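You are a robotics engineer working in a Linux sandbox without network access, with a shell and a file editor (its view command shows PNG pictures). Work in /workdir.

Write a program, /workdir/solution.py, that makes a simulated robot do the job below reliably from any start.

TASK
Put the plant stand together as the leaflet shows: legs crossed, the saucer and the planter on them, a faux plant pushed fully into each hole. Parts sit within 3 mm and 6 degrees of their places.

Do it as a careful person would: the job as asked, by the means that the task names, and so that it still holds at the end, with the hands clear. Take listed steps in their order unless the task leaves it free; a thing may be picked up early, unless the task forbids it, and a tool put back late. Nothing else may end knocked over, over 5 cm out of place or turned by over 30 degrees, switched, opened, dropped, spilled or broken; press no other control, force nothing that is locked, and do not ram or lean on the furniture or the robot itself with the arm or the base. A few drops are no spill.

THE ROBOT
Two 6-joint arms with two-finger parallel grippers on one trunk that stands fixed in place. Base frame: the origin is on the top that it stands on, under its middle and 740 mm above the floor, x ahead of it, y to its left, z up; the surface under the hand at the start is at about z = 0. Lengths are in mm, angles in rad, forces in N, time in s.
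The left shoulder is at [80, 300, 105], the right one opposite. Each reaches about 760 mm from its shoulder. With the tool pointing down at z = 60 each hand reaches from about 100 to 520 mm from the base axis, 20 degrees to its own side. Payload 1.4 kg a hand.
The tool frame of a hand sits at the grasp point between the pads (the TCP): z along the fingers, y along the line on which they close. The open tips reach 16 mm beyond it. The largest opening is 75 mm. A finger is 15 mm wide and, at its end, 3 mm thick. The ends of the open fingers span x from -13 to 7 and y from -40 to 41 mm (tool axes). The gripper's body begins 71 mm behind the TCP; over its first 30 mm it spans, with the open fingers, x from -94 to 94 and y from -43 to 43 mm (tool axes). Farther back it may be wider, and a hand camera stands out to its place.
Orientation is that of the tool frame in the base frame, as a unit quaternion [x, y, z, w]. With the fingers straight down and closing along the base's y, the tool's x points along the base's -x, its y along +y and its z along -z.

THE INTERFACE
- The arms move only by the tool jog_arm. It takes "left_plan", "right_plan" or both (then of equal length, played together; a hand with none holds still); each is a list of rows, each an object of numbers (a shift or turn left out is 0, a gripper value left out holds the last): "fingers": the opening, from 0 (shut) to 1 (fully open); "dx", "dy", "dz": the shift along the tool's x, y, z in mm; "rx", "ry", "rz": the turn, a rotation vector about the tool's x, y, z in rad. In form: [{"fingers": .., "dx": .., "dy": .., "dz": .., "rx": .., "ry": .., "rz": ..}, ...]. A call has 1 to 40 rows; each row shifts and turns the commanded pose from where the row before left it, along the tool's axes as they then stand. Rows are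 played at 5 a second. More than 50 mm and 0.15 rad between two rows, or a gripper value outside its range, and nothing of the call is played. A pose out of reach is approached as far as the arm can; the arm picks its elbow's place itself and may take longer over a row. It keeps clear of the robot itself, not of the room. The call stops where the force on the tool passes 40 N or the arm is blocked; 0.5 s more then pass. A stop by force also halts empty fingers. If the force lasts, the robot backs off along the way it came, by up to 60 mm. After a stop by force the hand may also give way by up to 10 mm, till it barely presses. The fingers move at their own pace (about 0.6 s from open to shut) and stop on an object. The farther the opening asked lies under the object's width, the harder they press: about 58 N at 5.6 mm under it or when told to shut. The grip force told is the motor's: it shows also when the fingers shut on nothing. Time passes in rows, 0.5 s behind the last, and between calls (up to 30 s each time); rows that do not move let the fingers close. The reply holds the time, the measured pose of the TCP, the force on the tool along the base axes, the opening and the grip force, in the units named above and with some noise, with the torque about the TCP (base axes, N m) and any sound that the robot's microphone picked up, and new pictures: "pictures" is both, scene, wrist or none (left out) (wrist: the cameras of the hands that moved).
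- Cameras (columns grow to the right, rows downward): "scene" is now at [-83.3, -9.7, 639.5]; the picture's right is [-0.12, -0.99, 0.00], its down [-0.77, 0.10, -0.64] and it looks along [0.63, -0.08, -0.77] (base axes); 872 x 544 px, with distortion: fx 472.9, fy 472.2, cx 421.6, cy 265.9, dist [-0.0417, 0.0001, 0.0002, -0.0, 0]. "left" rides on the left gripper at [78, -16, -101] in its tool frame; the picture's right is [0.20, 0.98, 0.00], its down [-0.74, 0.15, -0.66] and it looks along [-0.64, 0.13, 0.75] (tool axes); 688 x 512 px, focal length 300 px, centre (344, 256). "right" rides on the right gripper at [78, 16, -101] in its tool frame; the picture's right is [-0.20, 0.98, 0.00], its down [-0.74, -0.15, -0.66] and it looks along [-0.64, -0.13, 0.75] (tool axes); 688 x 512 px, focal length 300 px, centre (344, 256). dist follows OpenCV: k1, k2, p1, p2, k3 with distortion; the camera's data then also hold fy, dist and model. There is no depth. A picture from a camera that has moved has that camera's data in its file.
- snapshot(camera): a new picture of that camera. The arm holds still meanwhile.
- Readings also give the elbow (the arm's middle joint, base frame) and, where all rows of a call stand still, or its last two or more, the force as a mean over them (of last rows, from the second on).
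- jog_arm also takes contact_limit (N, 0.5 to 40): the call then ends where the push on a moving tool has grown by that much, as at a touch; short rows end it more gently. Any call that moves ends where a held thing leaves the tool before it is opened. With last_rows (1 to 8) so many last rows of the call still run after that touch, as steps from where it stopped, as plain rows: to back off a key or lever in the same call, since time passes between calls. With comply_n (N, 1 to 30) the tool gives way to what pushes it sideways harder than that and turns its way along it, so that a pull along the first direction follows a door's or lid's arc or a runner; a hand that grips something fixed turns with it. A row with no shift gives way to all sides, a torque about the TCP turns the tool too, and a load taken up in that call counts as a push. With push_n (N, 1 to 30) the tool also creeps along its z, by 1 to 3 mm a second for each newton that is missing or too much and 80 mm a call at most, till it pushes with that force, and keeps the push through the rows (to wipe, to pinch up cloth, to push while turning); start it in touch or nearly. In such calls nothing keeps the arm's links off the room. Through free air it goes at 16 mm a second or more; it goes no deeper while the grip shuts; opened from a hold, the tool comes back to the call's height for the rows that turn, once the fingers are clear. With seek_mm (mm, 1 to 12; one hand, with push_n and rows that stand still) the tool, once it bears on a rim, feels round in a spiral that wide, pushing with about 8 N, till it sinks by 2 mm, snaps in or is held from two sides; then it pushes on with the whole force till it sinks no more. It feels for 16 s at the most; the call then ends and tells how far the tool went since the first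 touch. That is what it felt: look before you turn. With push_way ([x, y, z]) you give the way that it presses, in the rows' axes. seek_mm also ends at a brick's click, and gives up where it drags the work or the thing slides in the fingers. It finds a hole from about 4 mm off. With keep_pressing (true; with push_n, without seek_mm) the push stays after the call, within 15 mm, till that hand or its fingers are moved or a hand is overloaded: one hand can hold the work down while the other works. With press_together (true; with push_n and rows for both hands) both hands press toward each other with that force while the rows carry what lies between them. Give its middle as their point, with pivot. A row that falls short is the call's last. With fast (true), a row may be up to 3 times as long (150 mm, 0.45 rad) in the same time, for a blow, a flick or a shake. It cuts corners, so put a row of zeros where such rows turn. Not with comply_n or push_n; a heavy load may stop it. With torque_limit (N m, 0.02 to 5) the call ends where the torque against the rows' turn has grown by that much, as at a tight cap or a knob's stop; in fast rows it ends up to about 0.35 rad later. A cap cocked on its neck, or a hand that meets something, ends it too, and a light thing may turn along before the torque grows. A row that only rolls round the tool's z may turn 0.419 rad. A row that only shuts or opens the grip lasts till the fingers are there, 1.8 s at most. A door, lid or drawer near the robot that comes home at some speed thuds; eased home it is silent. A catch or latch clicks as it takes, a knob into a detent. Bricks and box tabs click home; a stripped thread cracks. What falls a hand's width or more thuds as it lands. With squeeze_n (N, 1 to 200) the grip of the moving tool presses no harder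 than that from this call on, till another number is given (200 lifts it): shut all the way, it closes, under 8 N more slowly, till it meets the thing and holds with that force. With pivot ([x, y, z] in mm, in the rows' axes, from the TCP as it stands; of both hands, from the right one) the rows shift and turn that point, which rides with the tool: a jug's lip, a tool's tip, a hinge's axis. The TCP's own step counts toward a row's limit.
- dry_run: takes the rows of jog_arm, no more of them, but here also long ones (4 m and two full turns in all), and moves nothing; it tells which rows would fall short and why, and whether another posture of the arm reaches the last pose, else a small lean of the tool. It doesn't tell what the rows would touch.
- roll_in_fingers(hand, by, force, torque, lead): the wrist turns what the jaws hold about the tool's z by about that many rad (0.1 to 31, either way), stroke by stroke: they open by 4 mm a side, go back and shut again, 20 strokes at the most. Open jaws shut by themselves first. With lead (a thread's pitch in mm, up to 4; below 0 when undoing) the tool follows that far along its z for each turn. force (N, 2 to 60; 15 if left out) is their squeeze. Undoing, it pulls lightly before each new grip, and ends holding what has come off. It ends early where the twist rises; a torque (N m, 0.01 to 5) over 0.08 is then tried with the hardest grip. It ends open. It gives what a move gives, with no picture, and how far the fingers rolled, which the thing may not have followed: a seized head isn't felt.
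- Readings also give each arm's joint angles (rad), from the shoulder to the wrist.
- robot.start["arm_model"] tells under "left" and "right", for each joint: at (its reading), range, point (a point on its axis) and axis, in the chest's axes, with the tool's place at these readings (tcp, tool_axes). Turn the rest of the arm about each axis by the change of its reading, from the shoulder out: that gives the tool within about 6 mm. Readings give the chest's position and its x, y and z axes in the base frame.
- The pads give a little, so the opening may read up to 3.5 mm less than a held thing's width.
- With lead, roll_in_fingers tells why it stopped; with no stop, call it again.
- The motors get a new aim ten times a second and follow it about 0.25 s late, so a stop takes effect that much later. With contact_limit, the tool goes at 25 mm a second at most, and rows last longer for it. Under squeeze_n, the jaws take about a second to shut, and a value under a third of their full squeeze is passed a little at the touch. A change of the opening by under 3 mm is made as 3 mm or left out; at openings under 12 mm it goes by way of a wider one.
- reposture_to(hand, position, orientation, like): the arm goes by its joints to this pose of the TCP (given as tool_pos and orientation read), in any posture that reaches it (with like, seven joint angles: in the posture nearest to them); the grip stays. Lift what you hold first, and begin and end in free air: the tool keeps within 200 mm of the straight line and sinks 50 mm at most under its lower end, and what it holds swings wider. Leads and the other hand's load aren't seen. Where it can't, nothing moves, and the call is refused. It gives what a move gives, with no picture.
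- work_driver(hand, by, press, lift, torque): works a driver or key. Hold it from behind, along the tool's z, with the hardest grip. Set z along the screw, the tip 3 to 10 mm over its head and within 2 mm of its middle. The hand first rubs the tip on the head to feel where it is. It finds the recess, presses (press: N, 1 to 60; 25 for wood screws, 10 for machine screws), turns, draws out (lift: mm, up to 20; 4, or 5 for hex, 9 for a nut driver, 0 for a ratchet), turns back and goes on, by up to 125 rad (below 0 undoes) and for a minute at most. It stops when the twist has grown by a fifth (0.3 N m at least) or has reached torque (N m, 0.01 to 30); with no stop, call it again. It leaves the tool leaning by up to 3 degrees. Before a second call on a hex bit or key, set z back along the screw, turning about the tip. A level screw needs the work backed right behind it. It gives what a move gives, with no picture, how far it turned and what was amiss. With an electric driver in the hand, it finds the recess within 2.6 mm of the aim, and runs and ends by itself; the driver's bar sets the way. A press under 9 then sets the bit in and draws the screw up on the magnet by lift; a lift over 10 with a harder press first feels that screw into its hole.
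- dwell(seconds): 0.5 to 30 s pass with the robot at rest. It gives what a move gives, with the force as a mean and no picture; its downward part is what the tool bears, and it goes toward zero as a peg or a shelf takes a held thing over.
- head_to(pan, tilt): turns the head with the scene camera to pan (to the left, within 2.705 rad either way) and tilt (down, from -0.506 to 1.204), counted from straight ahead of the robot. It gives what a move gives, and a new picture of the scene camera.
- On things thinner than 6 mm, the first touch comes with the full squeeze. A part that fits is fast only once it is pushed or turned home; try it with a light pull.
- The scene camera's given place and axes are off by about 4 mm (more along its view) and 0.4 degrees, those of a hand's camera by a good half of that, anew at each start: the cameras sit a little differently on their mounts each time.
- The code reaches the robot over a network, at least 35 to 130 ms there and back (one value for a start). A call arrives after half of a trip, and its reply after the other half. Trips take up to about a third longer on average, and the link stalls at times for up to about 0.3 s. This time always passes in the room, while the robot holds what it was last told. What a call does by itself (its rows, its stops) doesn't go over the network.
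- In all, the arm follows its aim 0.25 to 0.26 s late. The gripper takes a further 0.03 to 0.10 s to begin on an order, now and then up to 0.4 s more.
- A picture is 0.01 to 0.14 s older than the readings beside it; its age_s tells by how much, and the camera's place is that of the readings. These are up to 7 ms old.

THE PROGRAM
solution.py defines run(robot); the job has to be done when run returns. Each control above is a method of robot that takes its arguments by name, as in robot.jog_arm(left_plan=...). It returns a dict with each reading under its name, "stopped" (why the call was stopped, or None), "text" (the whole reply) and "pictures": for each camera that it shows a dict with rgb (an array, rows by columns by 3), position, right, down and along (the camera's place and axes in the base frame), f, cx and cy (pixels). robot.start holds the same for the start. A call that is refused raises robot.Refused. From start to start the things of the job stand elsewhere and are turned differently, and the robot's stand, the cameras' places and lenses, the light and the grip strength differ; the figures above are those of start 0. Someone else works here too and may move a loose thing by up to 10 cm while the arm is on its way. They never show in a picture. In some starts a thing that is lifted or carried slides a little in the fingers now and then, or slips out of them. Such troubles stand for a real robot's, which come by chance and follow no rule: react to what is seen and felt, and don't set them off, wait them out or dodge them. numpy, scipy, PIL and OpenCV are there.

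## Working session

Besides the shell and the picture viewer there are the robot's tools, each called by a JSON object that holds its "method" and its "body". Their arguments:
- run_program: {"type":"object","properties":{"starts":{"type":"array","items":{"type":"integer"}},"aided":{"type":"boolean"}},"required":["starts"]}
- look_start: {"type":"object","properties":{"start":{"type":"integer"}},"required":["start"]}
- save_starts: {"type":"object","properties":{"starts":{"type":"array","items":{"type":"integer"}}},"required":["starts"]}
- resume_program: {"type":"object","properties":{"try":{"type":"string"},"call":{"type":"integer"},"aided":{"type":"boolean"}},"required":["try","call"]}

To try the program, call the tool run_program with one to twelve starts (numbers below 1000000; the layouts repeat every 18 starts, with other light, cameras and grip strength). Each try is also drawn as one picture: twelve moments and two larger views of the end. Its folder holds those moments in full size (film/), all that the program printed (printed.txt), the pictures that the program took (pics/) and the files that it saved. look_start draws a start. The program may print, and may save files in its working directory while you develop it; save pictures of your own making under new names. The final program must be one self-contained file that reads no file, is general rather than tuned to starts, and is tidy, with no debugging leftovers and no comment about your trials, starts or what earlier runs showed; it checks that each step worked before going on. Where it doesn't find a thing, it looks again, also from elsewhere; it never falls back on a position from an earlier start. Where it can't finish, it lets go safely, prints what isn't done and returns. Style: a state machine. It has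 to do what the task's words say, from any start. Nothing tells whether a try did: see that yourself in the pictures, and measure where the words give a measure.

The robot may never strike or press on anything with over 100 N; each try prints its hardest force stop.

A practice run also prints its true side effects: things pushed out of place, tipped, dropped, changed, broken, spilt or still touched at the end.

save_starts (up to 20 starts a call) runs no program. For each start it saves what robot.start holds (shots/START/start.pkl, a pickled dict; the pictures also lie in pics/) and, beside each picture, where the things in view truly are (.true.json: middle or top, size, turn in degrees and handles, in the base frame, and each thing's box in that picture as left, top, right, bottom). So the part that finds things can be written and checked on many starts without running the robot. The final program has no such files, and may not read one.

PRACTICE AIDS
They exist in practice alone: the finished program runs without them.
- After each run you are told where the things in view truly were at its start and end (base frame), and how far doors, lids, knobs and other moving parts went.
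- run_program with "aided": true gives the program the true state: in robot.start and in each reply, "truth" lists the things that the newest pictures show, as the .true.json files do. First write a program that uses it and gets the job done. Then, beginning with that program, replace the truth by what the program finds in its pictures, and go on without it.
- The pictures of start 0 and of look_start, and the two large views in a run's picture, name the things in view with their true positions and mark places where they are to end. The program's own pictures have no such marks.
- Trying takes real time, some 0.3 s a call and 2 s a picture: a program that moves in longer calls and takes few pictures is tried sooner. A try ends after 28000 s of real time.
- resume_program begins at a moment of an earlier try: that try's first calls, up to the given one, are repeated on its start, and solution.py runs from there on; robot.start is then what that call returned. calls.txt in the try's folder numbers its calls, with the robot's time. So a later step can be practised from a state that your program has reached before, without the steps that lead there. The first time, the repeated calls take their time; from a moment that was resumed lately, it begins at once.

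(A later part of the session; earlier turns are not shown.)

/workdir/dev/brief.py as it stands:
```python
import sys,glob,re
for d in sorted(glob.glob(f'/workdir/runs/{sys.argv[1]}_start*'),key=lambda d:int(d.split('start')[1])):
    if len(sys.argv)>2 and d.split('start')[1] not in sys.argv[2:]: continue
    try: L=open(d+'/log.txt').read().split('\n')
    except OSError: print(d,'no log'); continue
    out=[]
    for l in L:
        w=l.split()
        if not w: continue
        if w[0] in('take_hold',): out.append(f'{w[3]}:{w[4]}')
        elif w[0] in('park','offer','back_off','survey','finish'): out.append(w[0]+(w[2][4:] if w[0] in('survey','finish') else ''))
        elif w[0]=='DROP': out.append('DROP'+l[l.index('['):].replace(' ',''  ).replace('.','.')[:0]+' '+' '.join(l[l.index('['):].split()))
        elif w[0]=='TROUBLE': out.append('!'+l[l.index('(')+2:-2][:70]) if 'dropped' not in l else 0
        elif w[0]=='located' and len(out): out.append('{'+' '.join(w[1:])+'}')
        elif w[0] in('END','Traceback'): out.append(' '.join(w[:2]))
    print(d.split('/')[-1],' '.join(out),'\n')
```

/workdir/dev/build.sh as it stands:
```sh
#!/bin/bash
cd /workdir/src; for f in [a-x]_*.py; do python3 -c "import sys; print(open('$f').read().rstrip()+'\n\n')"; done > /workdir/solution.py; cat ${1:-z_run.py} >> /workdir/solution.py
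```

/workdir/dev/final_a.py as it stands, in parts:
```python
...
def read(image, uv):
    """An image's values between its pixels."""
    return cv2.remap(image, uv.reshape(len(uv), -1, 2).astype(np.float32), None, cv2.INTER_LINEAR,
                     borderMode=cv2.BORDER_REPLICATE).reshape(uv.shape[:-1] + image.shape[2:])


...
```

```bash
cd /workdir/runs; cp ../dev/final_a.py ../solution.py; for s in 106 103 97 90; do echo "== $s"; grep -n "STAGE\|back_away" 035_start$s/log.txt | head -4; python ../dev/brief.py 035 $s; done; sed -n 4,30p 035_start106/log.txt | cut -c1-170; echo; sed -n 4,22p 035_start97/log.txt | cut -c1-170; echo; grep -n -B7 -A3 "TROUBLE" 035_start90/log.txt | cut -c1-250 | tail -45
```

```text
== 106
9:  back_away [ 0.1  0.1 53.3]
11:STAGED [-4.6  1.8 15. ]
19:  back_away [-53.1  40.   22.8]
32:  back_away [-1.5  2.2 27.6]
035_start106 cact:l park cros:l sauc:l back_off plan:l back_off back_off back_off succ:l succ:r cact:l finish404 END 781.0 

== 103
15:  back_away [-0.4  0.2 23.1]
28:  back_away [-1.2  2.5 22.8]
53:  back_away [-2.4  0.5 22.9]
74:  back_away [-1.7 -0.3 21.8]
035_start103 !the cactus has moved cact:l park cros:l sauc:l plan:l back_off back_off back_off succ:l !the succulent is not where it was survey305 {succ [-216.3 -246. 22.2] t165} succ:l offer succ:r cact:l finish467 END 906.1 

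== 97
9:  back_away [-35.8  48.5  49.9]
11:STAGED [ 7.6 12.1 16. ]
19:  back_away [-3.2  0.9 20.9]
46:  back_away [-0.6 -0.3 21.1]
035_start97 cros:r sauc:r back_off plan:l back_off succ:r park !the succulent is not where it was survey255 {succ [-44.6 129.2 27.4] t168} succ:r succ:r offer succ:l finish383 END 809.4 

== 90
8:  back_away [-4.1 -2.7 46.3]
20:  back_away [-2.8 -0.2 17.8]
45:  back_away [-2.4  1.5 21.3]
66:  back_away [-5.8  1.3 19.9]
035_start90 !the cactus is not where it was survey47 {cact [ 64.2 -78.5 14. ] t90} cros:r sauc:l plan:l back_off back_off !the left arm was stopped: out of reach !the hand does not get to the succulent !the left arm was stopped: out of reach succ:l succ:r cact:r finish420 END 838.9 

approach 105s call39 cact l w75.1 
  look0 call43 ls 93 76 52 53 84 85 85 cact [-83.2 -25.   14.3] t90.4
  look1 call46 ls 87 74 54 61 85 86 82 cact [-82.9 -25.1  14.2] t90.3
  settle [-0.2 -0.4  0.5  0.7  1.5 -1.2] 2 [-0.4 -0.2 -0.5  0.5  0.3  0.2]
  settle [ 0.4  0.3 -0.8 -0.9  0.1 -1.5] 2 [-0.2 -0.1 -0.1 -0.7 -0.4  0.6]
  back_away [ 0.1  0.1 53.3]
  look2 call57 ls 90 83 68 0 0 80 82 cact [-3.7  1.  15. ] t90.5
STAGED [-4.6  1.8 15. ]
choose 174s call59 cact l w75.1 [ 33.5 149.   90.5]
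approach 174s call59 cact l w75.1 
  look3 call63 ls 88 87 67 29 0 70 83 cact [-3.9  0.6 14.7] t91.0
  look4 call66 ls 92 85 68 0 0 80 78 cact [-3.4  0.2 14.3] t90.6
  settle [-0.   0.5 -0.5  0.1 -0.2 -3.1] 0 [-0.   0.5 -0.5  0.1 -0.2 -3.1]
  settle [-0.1  0.5 -0.2 -0.6  0.8 -1.7] 2 [-0.5  0.3 -0.   0.2  0.5 -0.3]
take_hold 192s call69 cact l w21.8 
  back_away [-53.1  40.   22.8]
decide 200s call72 cact l w4.9 
  look5 call74 ls 86 88 48 49 0 77 72 cact [-56.   41.1  36.5] t90.7
park 201s call74 cact l w4.9 
  settle [-0.2 -0.3 -0.  -0.2  0.7  1.2] 0 [-0.2 -0.3 -0.  -0.2  0.7  1.2]
  look6 call82 ls 94 0 79 58 0 80 76 cact [ 31.4 159.   14.3] t90.9
choose 224s call82 cact l w21.8 [158.  149.7  90.9]
approach 224s call82 cros l w21.8 
  look7 call86 ls 87 84 0 0 0 80 0 cros [  61.  -200.    61.9] t0.1
  look8 call89 ls 90 85 0 69 0 80 0 cros [  61.2 -199.7   61.9] t0.2
  settle [-0.8  0.4 -0.2  1.1  2.   7.4] 4 [-0.7  1.8 -0.6  0.2  0.5 -0.9]
  settle [-0.1  0.   0.1  1.4  1.2  0.3] 1 [-0.6  0.6 -0.1  0.2  0.1 -0.9]

approach 118s call40 cact l w75.1 
  look0 call44 ls? 89 83 0 38 89 48 81 cact [-48.2  -0.8  14.4] t90.4
  look1 call47 ls? 82 86 0 42 90 52 79 cact [-48.4  -1.2  14.2] t90.3
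  settle [ 0.2 -0.3  0.1  2.3  1.3 -1.4] 3 [-0.6  0.6 -0.3  0.1  0.4  1.4]
  settle [-0.4 -0.1  0.1  1.2  0.5 -0.3] 1 [-0.3 -0.1 -0.2 -0.2 -0.3 -0.3]
  back_away [-35.8  48.5  49.9]
  look2 call59 ls? 90 88 0 44 87 52 70 cact [ 8.2 11.2 16. ] t90.1
STAGED [ 7.6 12.1 16. ]
choose 183s call61 cact l w74.7 [ 24.  148.1  90.1]
approach 183s call61 cros r w75.1 
  look3 call65 rs 90 89 0 0 76 45 53 cros [  61.  -200.    61.9] t0.1
  look4 call68 rs 91 87 0 0 70 50 57 cros [  61.4 -200.2   61.8] t0.3
  settle [ 0.   0.1  0.4 -0.7  1.6 -2.4] 4 [ 0.  -0.1  0.1  0.1  0.9  0.5]
  settle [ 0.1  0.5  0.  -1.4  1.  -2.6] 2 [-0.3 -0.5  0.1 -0.2 -0.1  1. ]
take_hold 203s call75 cros r w40.0 
  back_away [-3.2  0.9 20.9]
decide 208s call77 cros r w15.2 
  look5 call79 rs 91 85 0 0 73 54 45 cros [  56.5 -199.9   81.6] t1.3
carry 209s call79 cros r w15.2 

1-start 0s call0
2-learn 9s call4
3-  located notc [ 0.4  0.  62.6] t0 | cros [  60.3 -200.    62.1] t0 | sauc [-101.7  261.1    8.3] t1 | plan [ 67.  287.   40.8] t0 | succ [-243.9 -204.4   22.5] t1 | succ [-110.9 -359.9   22.8] t0 | cact [68.1  7.9 14.5] t91
4-approach 113s call41 cact r w75.0 
5-  look0 call45 rs 82 0 66 69 77 54 -- 
6:  TROUBLE Trouble('the cactus is not where it was')
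7-recover 140s call45 cact r w48.0 
8-  back_away [-4.1 -2.7 46.3]
9-choose 145s call47 cact r w48.0 
--
106-  offset [-0.3  0.8]
107-choose 461s call210 plan l w21.8 [0.9 0.  0.5]
108-approach 461s call210 succ l w21.8 
109-  look33 call215 ls 0 0 0 0 85 81 0 succ [-243.4 -203.1   23.2] t0.4
110-  look34 call218 ls? 0 0 0 0 84 86 0 succ [-243.7 -203.3   23.1] t0.4
111-  settle [ 0.5  0.6  0.1 -0.1  2.4 -1.8] 2 [-0.5  0.5 -0.6 -0.2 -0.7 -0.2]
112-   REPLY 221 ['clock: 484.5', "left hand out of reach, approached as far as the arm can: row 4 (row 4: the arm would meet the robot's body; short by 7.0 mm and 0.0 rad)", "left joints allow a turn about the tool's z of: [1.396, -2.793]"]
113:  TROUBLE Trouble('the left arm was stopped: out of reach')
114-recover 484s call221 succ l w61.8 
115-  back_away [ 2.4 -4.8 57.9]
116-choose 490s call224 succ l w61.8 [321.7 121.6   0.7]
117-approach 490s call224 succ l w61.8 
118-  look35 call228 ls 0 0 0 0 80 67 0 succ [-242.8 -203.    22.7] t0.4
119-  look36 call231 ls 0 0 0 0 78 76 0 succ [-243.1 -203.5   22.6] t0.5
120-  settle [-0.9  0.2  0.1  1.  -0.7  5.6] 1 [ 0.4  1.2  0.6  0.   0.1 -3.2]
121-  settle [ 0.6  0.3  0.6  0.6  1.6 -2.2] 5 [ 0.8  1.1 -0.2 -2.   3.9 -5. ]
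122:  TROUBLE Trouble('the hand does not get to the succulent')
123-recover 511s call238 succ l w61.8 
124-  back_away [-0.9 -0.2 59. ]
125-choose 516s call240 succ l w61.8 [321.4 122.1   0.8]
126-approach 516s call240 succ l w61.8 
127-  look37 call244 ls 0 0 0 0 85 87 0 succ [-243.9 -203.9   22.5] t0.5
128-   REPLY 245 ['clock: 526.2', "left hand out of reach, approached as far as the arm can: row 5 (row 5: the arm would meet the robot's body; short by 3.0 mm and 0.0 rad)", "left joints allow a turn about the tool's z of: [1.745, -2.269]"]
129:  TROUBLE Trouble('the left arm was stopped: out of reach')
130-recover 526s call245 succ l w61.8 
131-  back_away [ 0.7 -0.2 39.7]
132-choose 532s call248 succ l w61.8 [322.2 122.2   0.8]
```

```bash
cd /workdir/dev; export OMP_NUM_THREADS=1 OPENBLAS_NUM_THREADS=1; ./build.sh; wc -l ../solution.py; awk 'length>120' ../solution.py | wc -l; diff ../solution.py final_a.py; python -c "import ast;ast.parse(open('../solution.py').read())"; grep -n "open(\|pickle\|truth\|np.load\|imread\|imwrite" ../solution.py
```

```text
2183 ../solution.py
0
902c902
< HOLES = circles([(28, 68.7)], 3)
---
> HOLES = circles([(27.5, 68.7)], 3)
1104,1115c1104,1111
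<         """Raise the tool. As long as something is above it, first draw it back: by a given way or a better one."""
<         bodies, lengths = self.obstacles(arm, (self.other(arm),))[len(GROUND):], np.arange(10, 61, 10)[:, None]
<         for _ in range(3):
<             outward = unit(arm.T[:3, 3] * LEVEL)
<             ways = unit(np.array([Z, way, way + Z, outward + 0.3 * Z, outward + 0.03 * Z, -arm.T[:3, 2]]))
<             Q = arm.model.solve(pose(None, (ways[:, None] * lengths).reshape(-1, 3)) @ arm.T)
<             rooms, reached = np.full(len(Q), -30.0), joint_room(Q) > 0
<             rooms[reached] = self.room(arm, Q[reached], bodies)
<             rooms, reached = rooms.reshape(len(ways), -1), reached.reshape(len(ways), -1)
<             best = np.argmax(rooms.clip(None, 8).sum(1) - np.arange(len(ways)) - 100 * (ways[:, 2] < 0))
<             if not best or not reached[best].all() or (rooms[0, reached[0]] < 3).sum() < 2:
<                 break
---
>         """Raise the tool. Where something is above it, first draw it back: by a given way or a better one."""
>         ways = np.array([Z, way, unit(way + Z), -arm.T[:3, 2], unit(unit(arm.T[:3, 3] * LEVEL) + 0.3 * Z)])
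>         Q = arm.model.solve(shift(*(ways[:, None] * np.arange(10, 61, 10)[:, None]).reshape(-1, 3).T) @ arm.T)
>         rooms, reached = np.full(len(Q), -30.0), joint_room(Q) > 0
>         rooms[reached] = self.room(arm, Q[reached], self.obstacles(arm, (self.other(arm),)))
>         rooms, reached = rooms.reshape(5, 6), reached.reshape(5, 6)
>         best = np.argmax(rooms.clip(None, 5).sum(1) - np.arange(5))
>         if best and reached[best].all() and (rooms[0, reached[0]] < 2).sum() > 1:
```

{"method": "run_program", "body": {"starts": [110,111,112,113,114,115,116,117,118,119]}}

```text
start 110: the program ran to its end; ended at 755 s after 373 calls; force stops 0; side effects: none; picture: runs/036_start110/film.png
truly, at the start (base frame, mm): crossing leg frame middle [428.0, -97.0, 69.0], turned 0.0 degrees; gilt saucer middle [253.0, 346.0, 14.0], turned 144.0 degrees; white planter middle [434.0, 372.0, 47.0], turned -95.0 degrees; faux cactus middle [455.0, 140.0, 21.0], turned 173.0 degrees; faux succulent middle [276.0, -281.0, 29.0], turned 11.0 degrees; faux succulent middle [166.0, -133.0, 29.0], turned -34.0 degrees; notched leg frame middle [368.0, 103.0, 69.0], turned -90.0 degrees; plant stand leaflet middle [638.0, 355.0, 133.0], turned -90.0 degrees; planter project board middle [368.0, 103.0, 15.0], turned -90.0 degrees
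truly, at the end (base frame, mm): crossing leg frame middle [367.0, 103.0, 69.0], turned 0.0 degrees; gilt saucer middle [367.0, 103.0, 80.0], turned 169.0 degrees; white planter middle [367.0, 104.0, 117.0], turned -90.0 degrees; faux cactus middle [395.0, 104.0, 171.0], turned -7.0 degrees; faux succulent middle [353.0, 80.0, 151.0], turned 123.0 degrees; faux succulent middle [353.0, 129.0, 151.0], turned -13.0 degrees; notched leg frame middle [368.0, 103.0, 69.0], turned -90.0 degrees; planter project board middle [368.0, 103.0, 15.0], turned -90.0 degrees; plant stand leaflet middle [638.0, 355.0, 133.0], turned -90.0 degrees
approach: the cactus is not where it was
The plant stand is put together.

start 111: the program ran to its end; ended at 645 s after 323 calls; force stops 0; side effects: none; picture: runs/036_start111/film.png
truly, at the start (base frame, mm): crossing leg frame middle [428.0, -97.0, 69.0], turned 0.0 degrees; gilt saucer middle [261.0, 337.0, 14.0], turned 4.0 degrees; white planter middle [445.0, 398.0, 47.0], turned 51.0 degrees; faux cactus middle [470.0, -56.0, 21.0], turned 130.0 degrees; faux succulent middle [216.0, -229.0, 29.0], turned -108.0 degrees; faux succulent middle [196.0, -125.0, 29.0], turned -53.0 degrees; notched leg frame middle [368.0, 103.0, 69.0], turned -90.0 degrees; planter project board middle [368.0, 103.0, 15.0], turned -90.0 degrees; plant stand leaflet middle [638.0, 362.0, 133.0], turned -90.0 degrees
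truly, at the end (base frame, mm): crossing leg frame middle [368.0, 103.0, 69.0], turned 0.0 degrees; gilt saucer middle [366.0, 103.0, 80.0], turned 11.0 degrees; white planter middle [365.0, 103.0, 117.0], turned 29.0 degrees; faux cactus middle [393.0, 103.0, 171.0], turned 168.0 degrees; faux succulent middle [350.0, 79.0, 151.0], turned -24.0 degrees; faux succulent middle [352.0, 128.0, 151.0], turned -45.0 degrees; notched leg frame middle [368.0, 103.0, 69.0], turned -90.0 degrees; planter project board middle [368.0, 103.0, 15.0], turned -90.0 degrees; plant stand leaflet middle [638.0, 362.0, 133.0], turned -90.0 degrees
The plant stand is put together.

start 112: the program ran to its end; ended at 728 s after 377 calls; force stops 0; side effects: none; picture: runs/036_start112/film.png
truly, at the start (base frame, mm): crossing leg frame middle [428.0, -97.0, 69.0], turned 0.0 degrees; gilt saucer middle [277.0, 349.0, 14.0], turned 62.0 degrees; white planter middle [452.0, 301.0, 47.0], turned -134.0 degrees; faux cactus middle [260.0, 231.0, 21.0], turned 125.0 degrees; faux succulent middle [222.0, -77.0, 35.0], turned -109.0 degrees; faux succulent middle [166.0, -170.0, 28.0], turned 143.0 degrees; notched leg frame middle [368.0, 103.0, 69.0], turned -90.0 degrees; planter project board middle [368.0, 103.0, 15.0], turned -90.0 degrees; plant stand leaflet middle [649.0, 367.0, 133.0], turned -90.0 degrees
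truly, at the end (base frame, mm): crossing leg frame middle [368.0, 103.0, 69.0], turned 0.0 degrees; gilt saucer middle [367.0, 103.0, 80.0], turned -23.0 degrees; white planter middle [368.0, 102.0, 117.0], turned 150.0 degrees; faux cactus middle [395.0, 102.0, 171.0], turned -16.0 degrees; faux succulent middle [354.0, 78.0, 151.0], turned -59.0 degrees; faux succulent middle [354.0, 127.0, 151.0], turned 157.0 degrees; notched leg frame middle [368.0, 103.0, 69.0], turned -90.0 degrees; planter project board middle [368.0, 103.0, 15.0], turned -90.0 degrees; plant stand leaflet middle [649.0, 367.0, 133.0], turned -90.0 degrees
The plant stand is put together.

start 113: the program ran to its end; ended at 766 s after 372 calls; force stops 0; side effects: none; picture: runs/036_start113/film.png
truly, at the start (base frame, mm): crossing leg frame middle [428.0, 3.0, 69.0], turned 0.0 degrees; gilt saucer middle [247.0, 374.0, 14.0], turned -134.0 degrees; white planter middle [442.0, 472.0, 47.0], turned 41.0 degrees; faux cactus middle [480.0, 236.0, 21.0], turned -106.0 degrees; faux succulent middle [133.0, -9.0, 28.0], turned -122.0 degrees; faux succulent middle [118.0, -88.0, 29.0], turned 88.0 degrees; notched leg frame middle [368.0, 203.0, 69.0], turned -90.0 degrees; planter project board middle [368.0, 203.0, 15.0], turned -90.0 degrees; plant stand leaflet middle [638.0, 462.0, 133.0], turned -90.0 degrees
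truly, at the end (base frame, mm): crossing leg frame middle [368.0, 203.0, 69.0], turned 0.0 degrees; gilt saucer middle [368.0, 203.0, 80.0], turned -123.0 degrees; white planter middle [368.0, 203.0, 117.0], turned 30.0 degrees; faux cactus middle [396.0, 203.0, 171.0], turned 29.0 degrees; faux succulent middle [354.0, 227.0, 151.0], turned 19.0 degrees; faux succulent middle [354.0, 179.0, 151.0], turned 25.0 degrees; notched leg frame middle [368.0, 203.0, 69.0], turned -90.0 degrees; planter project board middle [368.0, 203.0, 15.0], turned -90.0 degrees; plant stand leaflet middle [638.0, 462.0, 133.0], turned -90.0 degrees
The plant stand is put together.

start 114: the program ran to its end; ended at 818 s after 376 calls; force stops 0; side effects: none; picture: runs/036_start114/film.png
truly, at the start (base frame, mm): crossing leg frame middle [428.0, -97.0, 69.0], turned 0.0 degrees; gilt saucer middle [289.0, 321.0, 14.0], turned 72.0 degrees; white planter middle [457.0, 216.0, 47.0], turned 101.0 degrees; faux cactus middle [357.0, -16.0, 21.0], turned 115.0 degrees; faux succulent middle [145.0, -206.0, 29.0], turned 110.0 degrees; faux succulent middle [165.0, -80.0, 29.0], turned 83.0 degrees; notched leg frame middle [368.0, 103.0, 69.0], turned -90.0 degrees; planter project board middle [368.0, 103.0, 15.0], turned -90.0 degrees; plant stand leaflet middle [647.0, 291.0, 133.0], turned -89.0 degrees
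truly, at the end (base frame, mm): crossing leg frame middle [368.0, 103.0, 69.0], turned 0.0 degrees; gilt saucer middle [368.0, 102.0, 80.0], turned -78.0 degrees; white planter middle [369.0, 103.0, 117.0], turned 30.0 degrees; faux cactus middle [397.0, 103.0, 171.0], turned 162.0 degrees; faux succulent middle [355.0, 127.0, 151.0], turned -169.0 degrees; faux succulent middle [355.0, 79.0, 151.0], turned 123.0 degrees; notched leg frame middle [368.0, 103.0, 69.0], turned -90.0 degrees; planter project board middle [368.0, 103.0, 15.0], turned -90.0 degrees; plant stand leaflet middle [647.0, 291.0, 133.0], turned -89.0 degrees
approach: the cactus is not where it was
The plant stand is put together.

start 115: the program ran to its end; ended at 971 s after 448 calls; force stops 0; side effects: none; picture: runs/036_start115/film.png
truly, at the start (base frame, mm): crossing leg frame middle [428.0, -297.0, 69.0], turned 0.0 degrees; gilt saucer middle [278.0, 107.0, 14.0], turned 38.0 degrees; white planter middle [448.0, 118.0, 47.0], turned -90.0 degrees; faux cactus middle [319.0, -98.0, 21.0], turned 36.0 degrees; faux succulent middle [225.0, -324.0, 35.0], turned 83.0 degrees; notched leg frame middle [368.0, -97.0, 69.0], turned -90.0 degrees; planter project board middle [368.0, -97.0, 15.0], turned -90.0 degrees; plant stand leaflet middle [649.0, 178.0, 133.0], turned -91.0 degrees
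truly, at the end (base frame, mm): crossing leg frame middle [368.0, -97.0, 69.0], turned 0.0 degrees; gilt saucer middle [368.0, -97.0, 80.0], turned 103.0 degrees; white planter middle [368.0, -97.0, 117.0], turned -89.0 degrees; faux cactus middle [396.0, -96.0, 171.0], turned 170.0 degrees; faux succulent middle [355.0, -121.0, 151.0], turned -173.0 degrees; faux succulent middle [354.0, -73.0, 151.0], turned -128.0 degrees; notched leg frame middle [368.0, -97.0, 69.0], turned -90.0 degrees; planter project board middle [368.0, -97.0, 15.0], turned -90.0 degrees
approach: the saucer is not where it was
park: the succulent is not where it was
The plant stand is put together.

start 116: the program ran to its end; ended at 781 s after 379 calls; force stops 0; side effects: none; picture: runs/036_start116/film.png
truly, at the start (base frame, mm): crossing leg frame middle [378.0, -147.0, 69.0], turned 0.0 degrees; gilt saucer middle [238.0, 228.0, 14.0], turned -90.0 degrees; white planter middle [398.0, 268.0, 47.0], turned -90.0 degrees; faux cactus middle [220.0, 94.0, 21.0], turned 54.0 degrees; faux succulent middle [148.0, -178.0, 27.0], turned 50.0 degrees; faux succulent middle [221.0, -253.0, 29.0], turned 91.0 degrees; plant stand leaflet middle [594.0, 285.0, 133.0], turned -90.0 degrees; notched leg frame middle [318.0, 53.0, 69.0], turned -90.0 degrees; planter project board middle [318.0, 53.0, 15.0], turned -90.0 degrees
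truly, at the end (base frame, mm): crossing leg frame middle [319.0, 53.0, 69.0], turned 1.0 degrees; gilt saucer middle [318.0, 54.0, 80.0], turned -164.0 degrees; white planter middle [319.0, 55.0, 117.0], turned -89.0 degrees; faux cactus middle [347.0, 55.0, 171.0], turned -153.0 degrees; faux succulent middle [304.0, 78.0, 151.0], turned 138.0 degrees; faux succulent middle [305.0, 30.0, 151.0], turned 82.0 degrees; notched leg frame middle [318.0, 53.0, 69.0], turned -90.0 degrees; plant stand leaflet middle [594.0, 285.0, 133.0], turned -90.0 degrees; planter project board middle [318.0, 53.0, 15.0], turned -90.0 degrees
The plant stand is put together.

start 117: the program ran to its end; ended at 930 s after 430 calls; force stops 0; side effects: none; picture: runs/036_start117/film.png
truly, at the start (base frame, mm): crossing leg frame middle [428.0, -297.0, 69.0], turned 0.0 degrees; gilt saucer middle [266.0, 83.0, 14.0], turned 128.0 degrees; white planter middle [423.0, 108.0, 47.0], turned 178.0 degrees; faux cactus middle [485.0, -30.0, 21.0], turned -109.0 degrees; faux succulent middle [150.0, -445.0, 29.0], turned 3.0 degrees; faux succulent middle [184.0, -279.0, 29.0], turned -130.0 degrees; notched leg frame middle [368.0, -97.0, 69.0], turned -90.0 degrees; planter project board middle [368.0, -97.0, 15.0], turned -90.0 degrees; plant stand leaflet middle [638.0, 162.0, 133.0], turned -90.0 degrees
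truly, at the end (base frame, mm): crossing leg frame middle [367.0, -98.0, 69.0], turned 0.0 degrees; gilt saucer middle [367.0, -98.0, 80.0], turned -170.0 degrees; white planter middle [367.0, -98.0, 117.0], turned 150.0 degrees; faux cactus middle [394.0, -98.0, 171.0], turned -2.0 degrees; faux succulent middle [353.0, -122.0, 151.0], turned 164.0 degrees; faux succulent middle [352.0, -74.0, 151.0], turned -85.0 degrees; notched leg frame middle [368.0, -98.0, 69.0], turned -90.0 degrees; planter project board middle [368.0, -97.0, 15.0], turned -90.0 degrees
take_hold: the right arm was stopped: stopped in row 9 (right hand): the held thing left the tool; the commanded pose is now the measured one
carry: the right arm was stopped: stopped in row 6 (right hand): the held thing left the tool; the commanded pose is now the measured one
The plant stand is put together.

start 118: the program ran to its end; ended at 905 s after 490 calls; force stops 0; side effects: none; picture: runs/036_start118/film.png
truly, at the start (base frame, mm): crossing leg frame middle [428.0, -97.0, 69.0], turned 0.0 degrees; gilt saucer middle [288.0, 278.0, 14.0], turned -90.0 degrees; white planter middle [452.0, 378.0, 47.0], turned 36.0 degrees; faux cactus middle [511.0, 55.0, 21.0], turned -24.0 degrees; faux succulent middle [69.0, -93.0, 28.0], turned 105.0 degrees; faux succulent middle [243.0, -143.0, 35.0], turned -53.0 degrees; notched leg frame middle [368.0, 103.0, 69.0], turned -90.0 degrees; planter project board middle [368.0, 103.0, 15.0], turned -90.0 degrees; plant stand leaflet middle [638.0, 362.0, 133.0], turned -90.0 degrees
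truly, at the end (base frame, mm): crossing leg frame middle [369.0, 103.0, 69.0], turned 0.0 degrees; gilt saucer middle [370.0, 103.0, 80.0], turned -89.0 degrees; white planter middle [369.0, 102.0, 117.0], turned 30.0 degrees; faux cactus middle [396.0, 102.0, 171.0], turned 162.0 degrees; faux succulent middle [355.0, 77.0, 151.0], turned 127.0 degrees; faux succulent middle [355.0, 126.0, 151.0], turned -115.0 degrees; notched leg frame middle [369.0, 103.0, 69.0], turned -90.0 degrees; planter project board middle [368.0, 103.0, 15.0], turned -90.0 degrees; plant stand leaflet middle [638.0, 362.0, 133.0], turned -90.0 degrees
The plant stand is put together.

start 119: the program ran to its end; ended at 889 s after 454 calls; force stops 0; side effects: none; picture: runs/036_start119/film.png
truly, at the start (base frame, mm): crossing leg frame middle [428.0, -197.0, 69.0], turned 0.0 degrees; gilt saucer middle [248.0, 176.0, 14.0], turned 81.0 degrees; white planter middle [448.0, 218.0, 47.0], turned -90.0 degrees; faux cactus middle [472.0, -14.0, 21.0], turned 23.0 degrees; faux succulent middle [123.0, -174.0, 29.0], turned 106.0 degrees; faux succulent middle [243.0, -381.0, 29.0], turned 49.0 degrees; plant stand leaflet middle [644.0, 209.0, 133.0], turned -92.0 degrees; notched leg frame middle [368.0, 3.0, 69.0], turned -90.0 degrees; planter project board middle [368.0, 3.0, 15.0], turned -90.0 degrees
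truly, at the end (base frame, mm): crossing leg frame middle [368.0, 3.0, 69.0], turned 0.0 degrees; gilt saucer middle [367.0, 3.0, 80.0], turned 123.0 degrees; white planter middle [368.0, 3.0, 117.0], turned -89.0 degrees; faux cactus middle [396.0, 4.0, 171.0], turned 180.0 degrees; faux succulent middle [354.0, 27.0, 151.0], turned 176.0 degrees; faux succulent middle [354.0, -21.0, 151.0], turned -98.0 degrees; notched leg frame middle [368.0, 3.0, 69.0], turned -90.0 degrees; planter project board middle [368.0, 3.0, 15.0], turned -90.0 degrees
approach: the succulent is not where it was
The plant stand is put together.
```

```bash
cd /workdir; ls runs/036_start111 runs/036_start111/film; ls runs/036_start111/pics | tail -8; cat runs/036_start111/printed.txt; echo ----; cat runs/036_start117/printed.txt; grep -n "left the tool" runs/036_start117/calls.txt | cut -c1-300; head -5 runs/036_start117/calls.txt | cut -c1-300
```

```text
runs/036_start111:
calls.txt
film
film.png
pics
printed.txt
solution.py

runs/036_start111/film:
00_0s.png
01_95s.png
02_155s.png
03_226s.png
04_286s.png
05_356s.png
06_407s.png
07_461s.png
08_501s.png
09_583s.png
10_609s.png
11_645s.png
336_scene.json
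336_scene.png
340_left.json
340_left.png
340_right.json
340_right.png
341_scene.json
341_scene.png
The plant stand is put together.
----
take_hold: the right arm was stopped: stopped in row 9 (right hand): the held thing left the tool; the commanded pose is now the measured one
carry: the right arm was stopped: stopped in row 6 (right hand): the held thing left the tool; the commanded pose is now the measured one
The plant stand is put together.
1 3.8 s jog_arm
2 4.7 s reposture_to
3 8.3 s jog_arm
4 9.1 s reposture_to
5 11.6 s jog_arm
```

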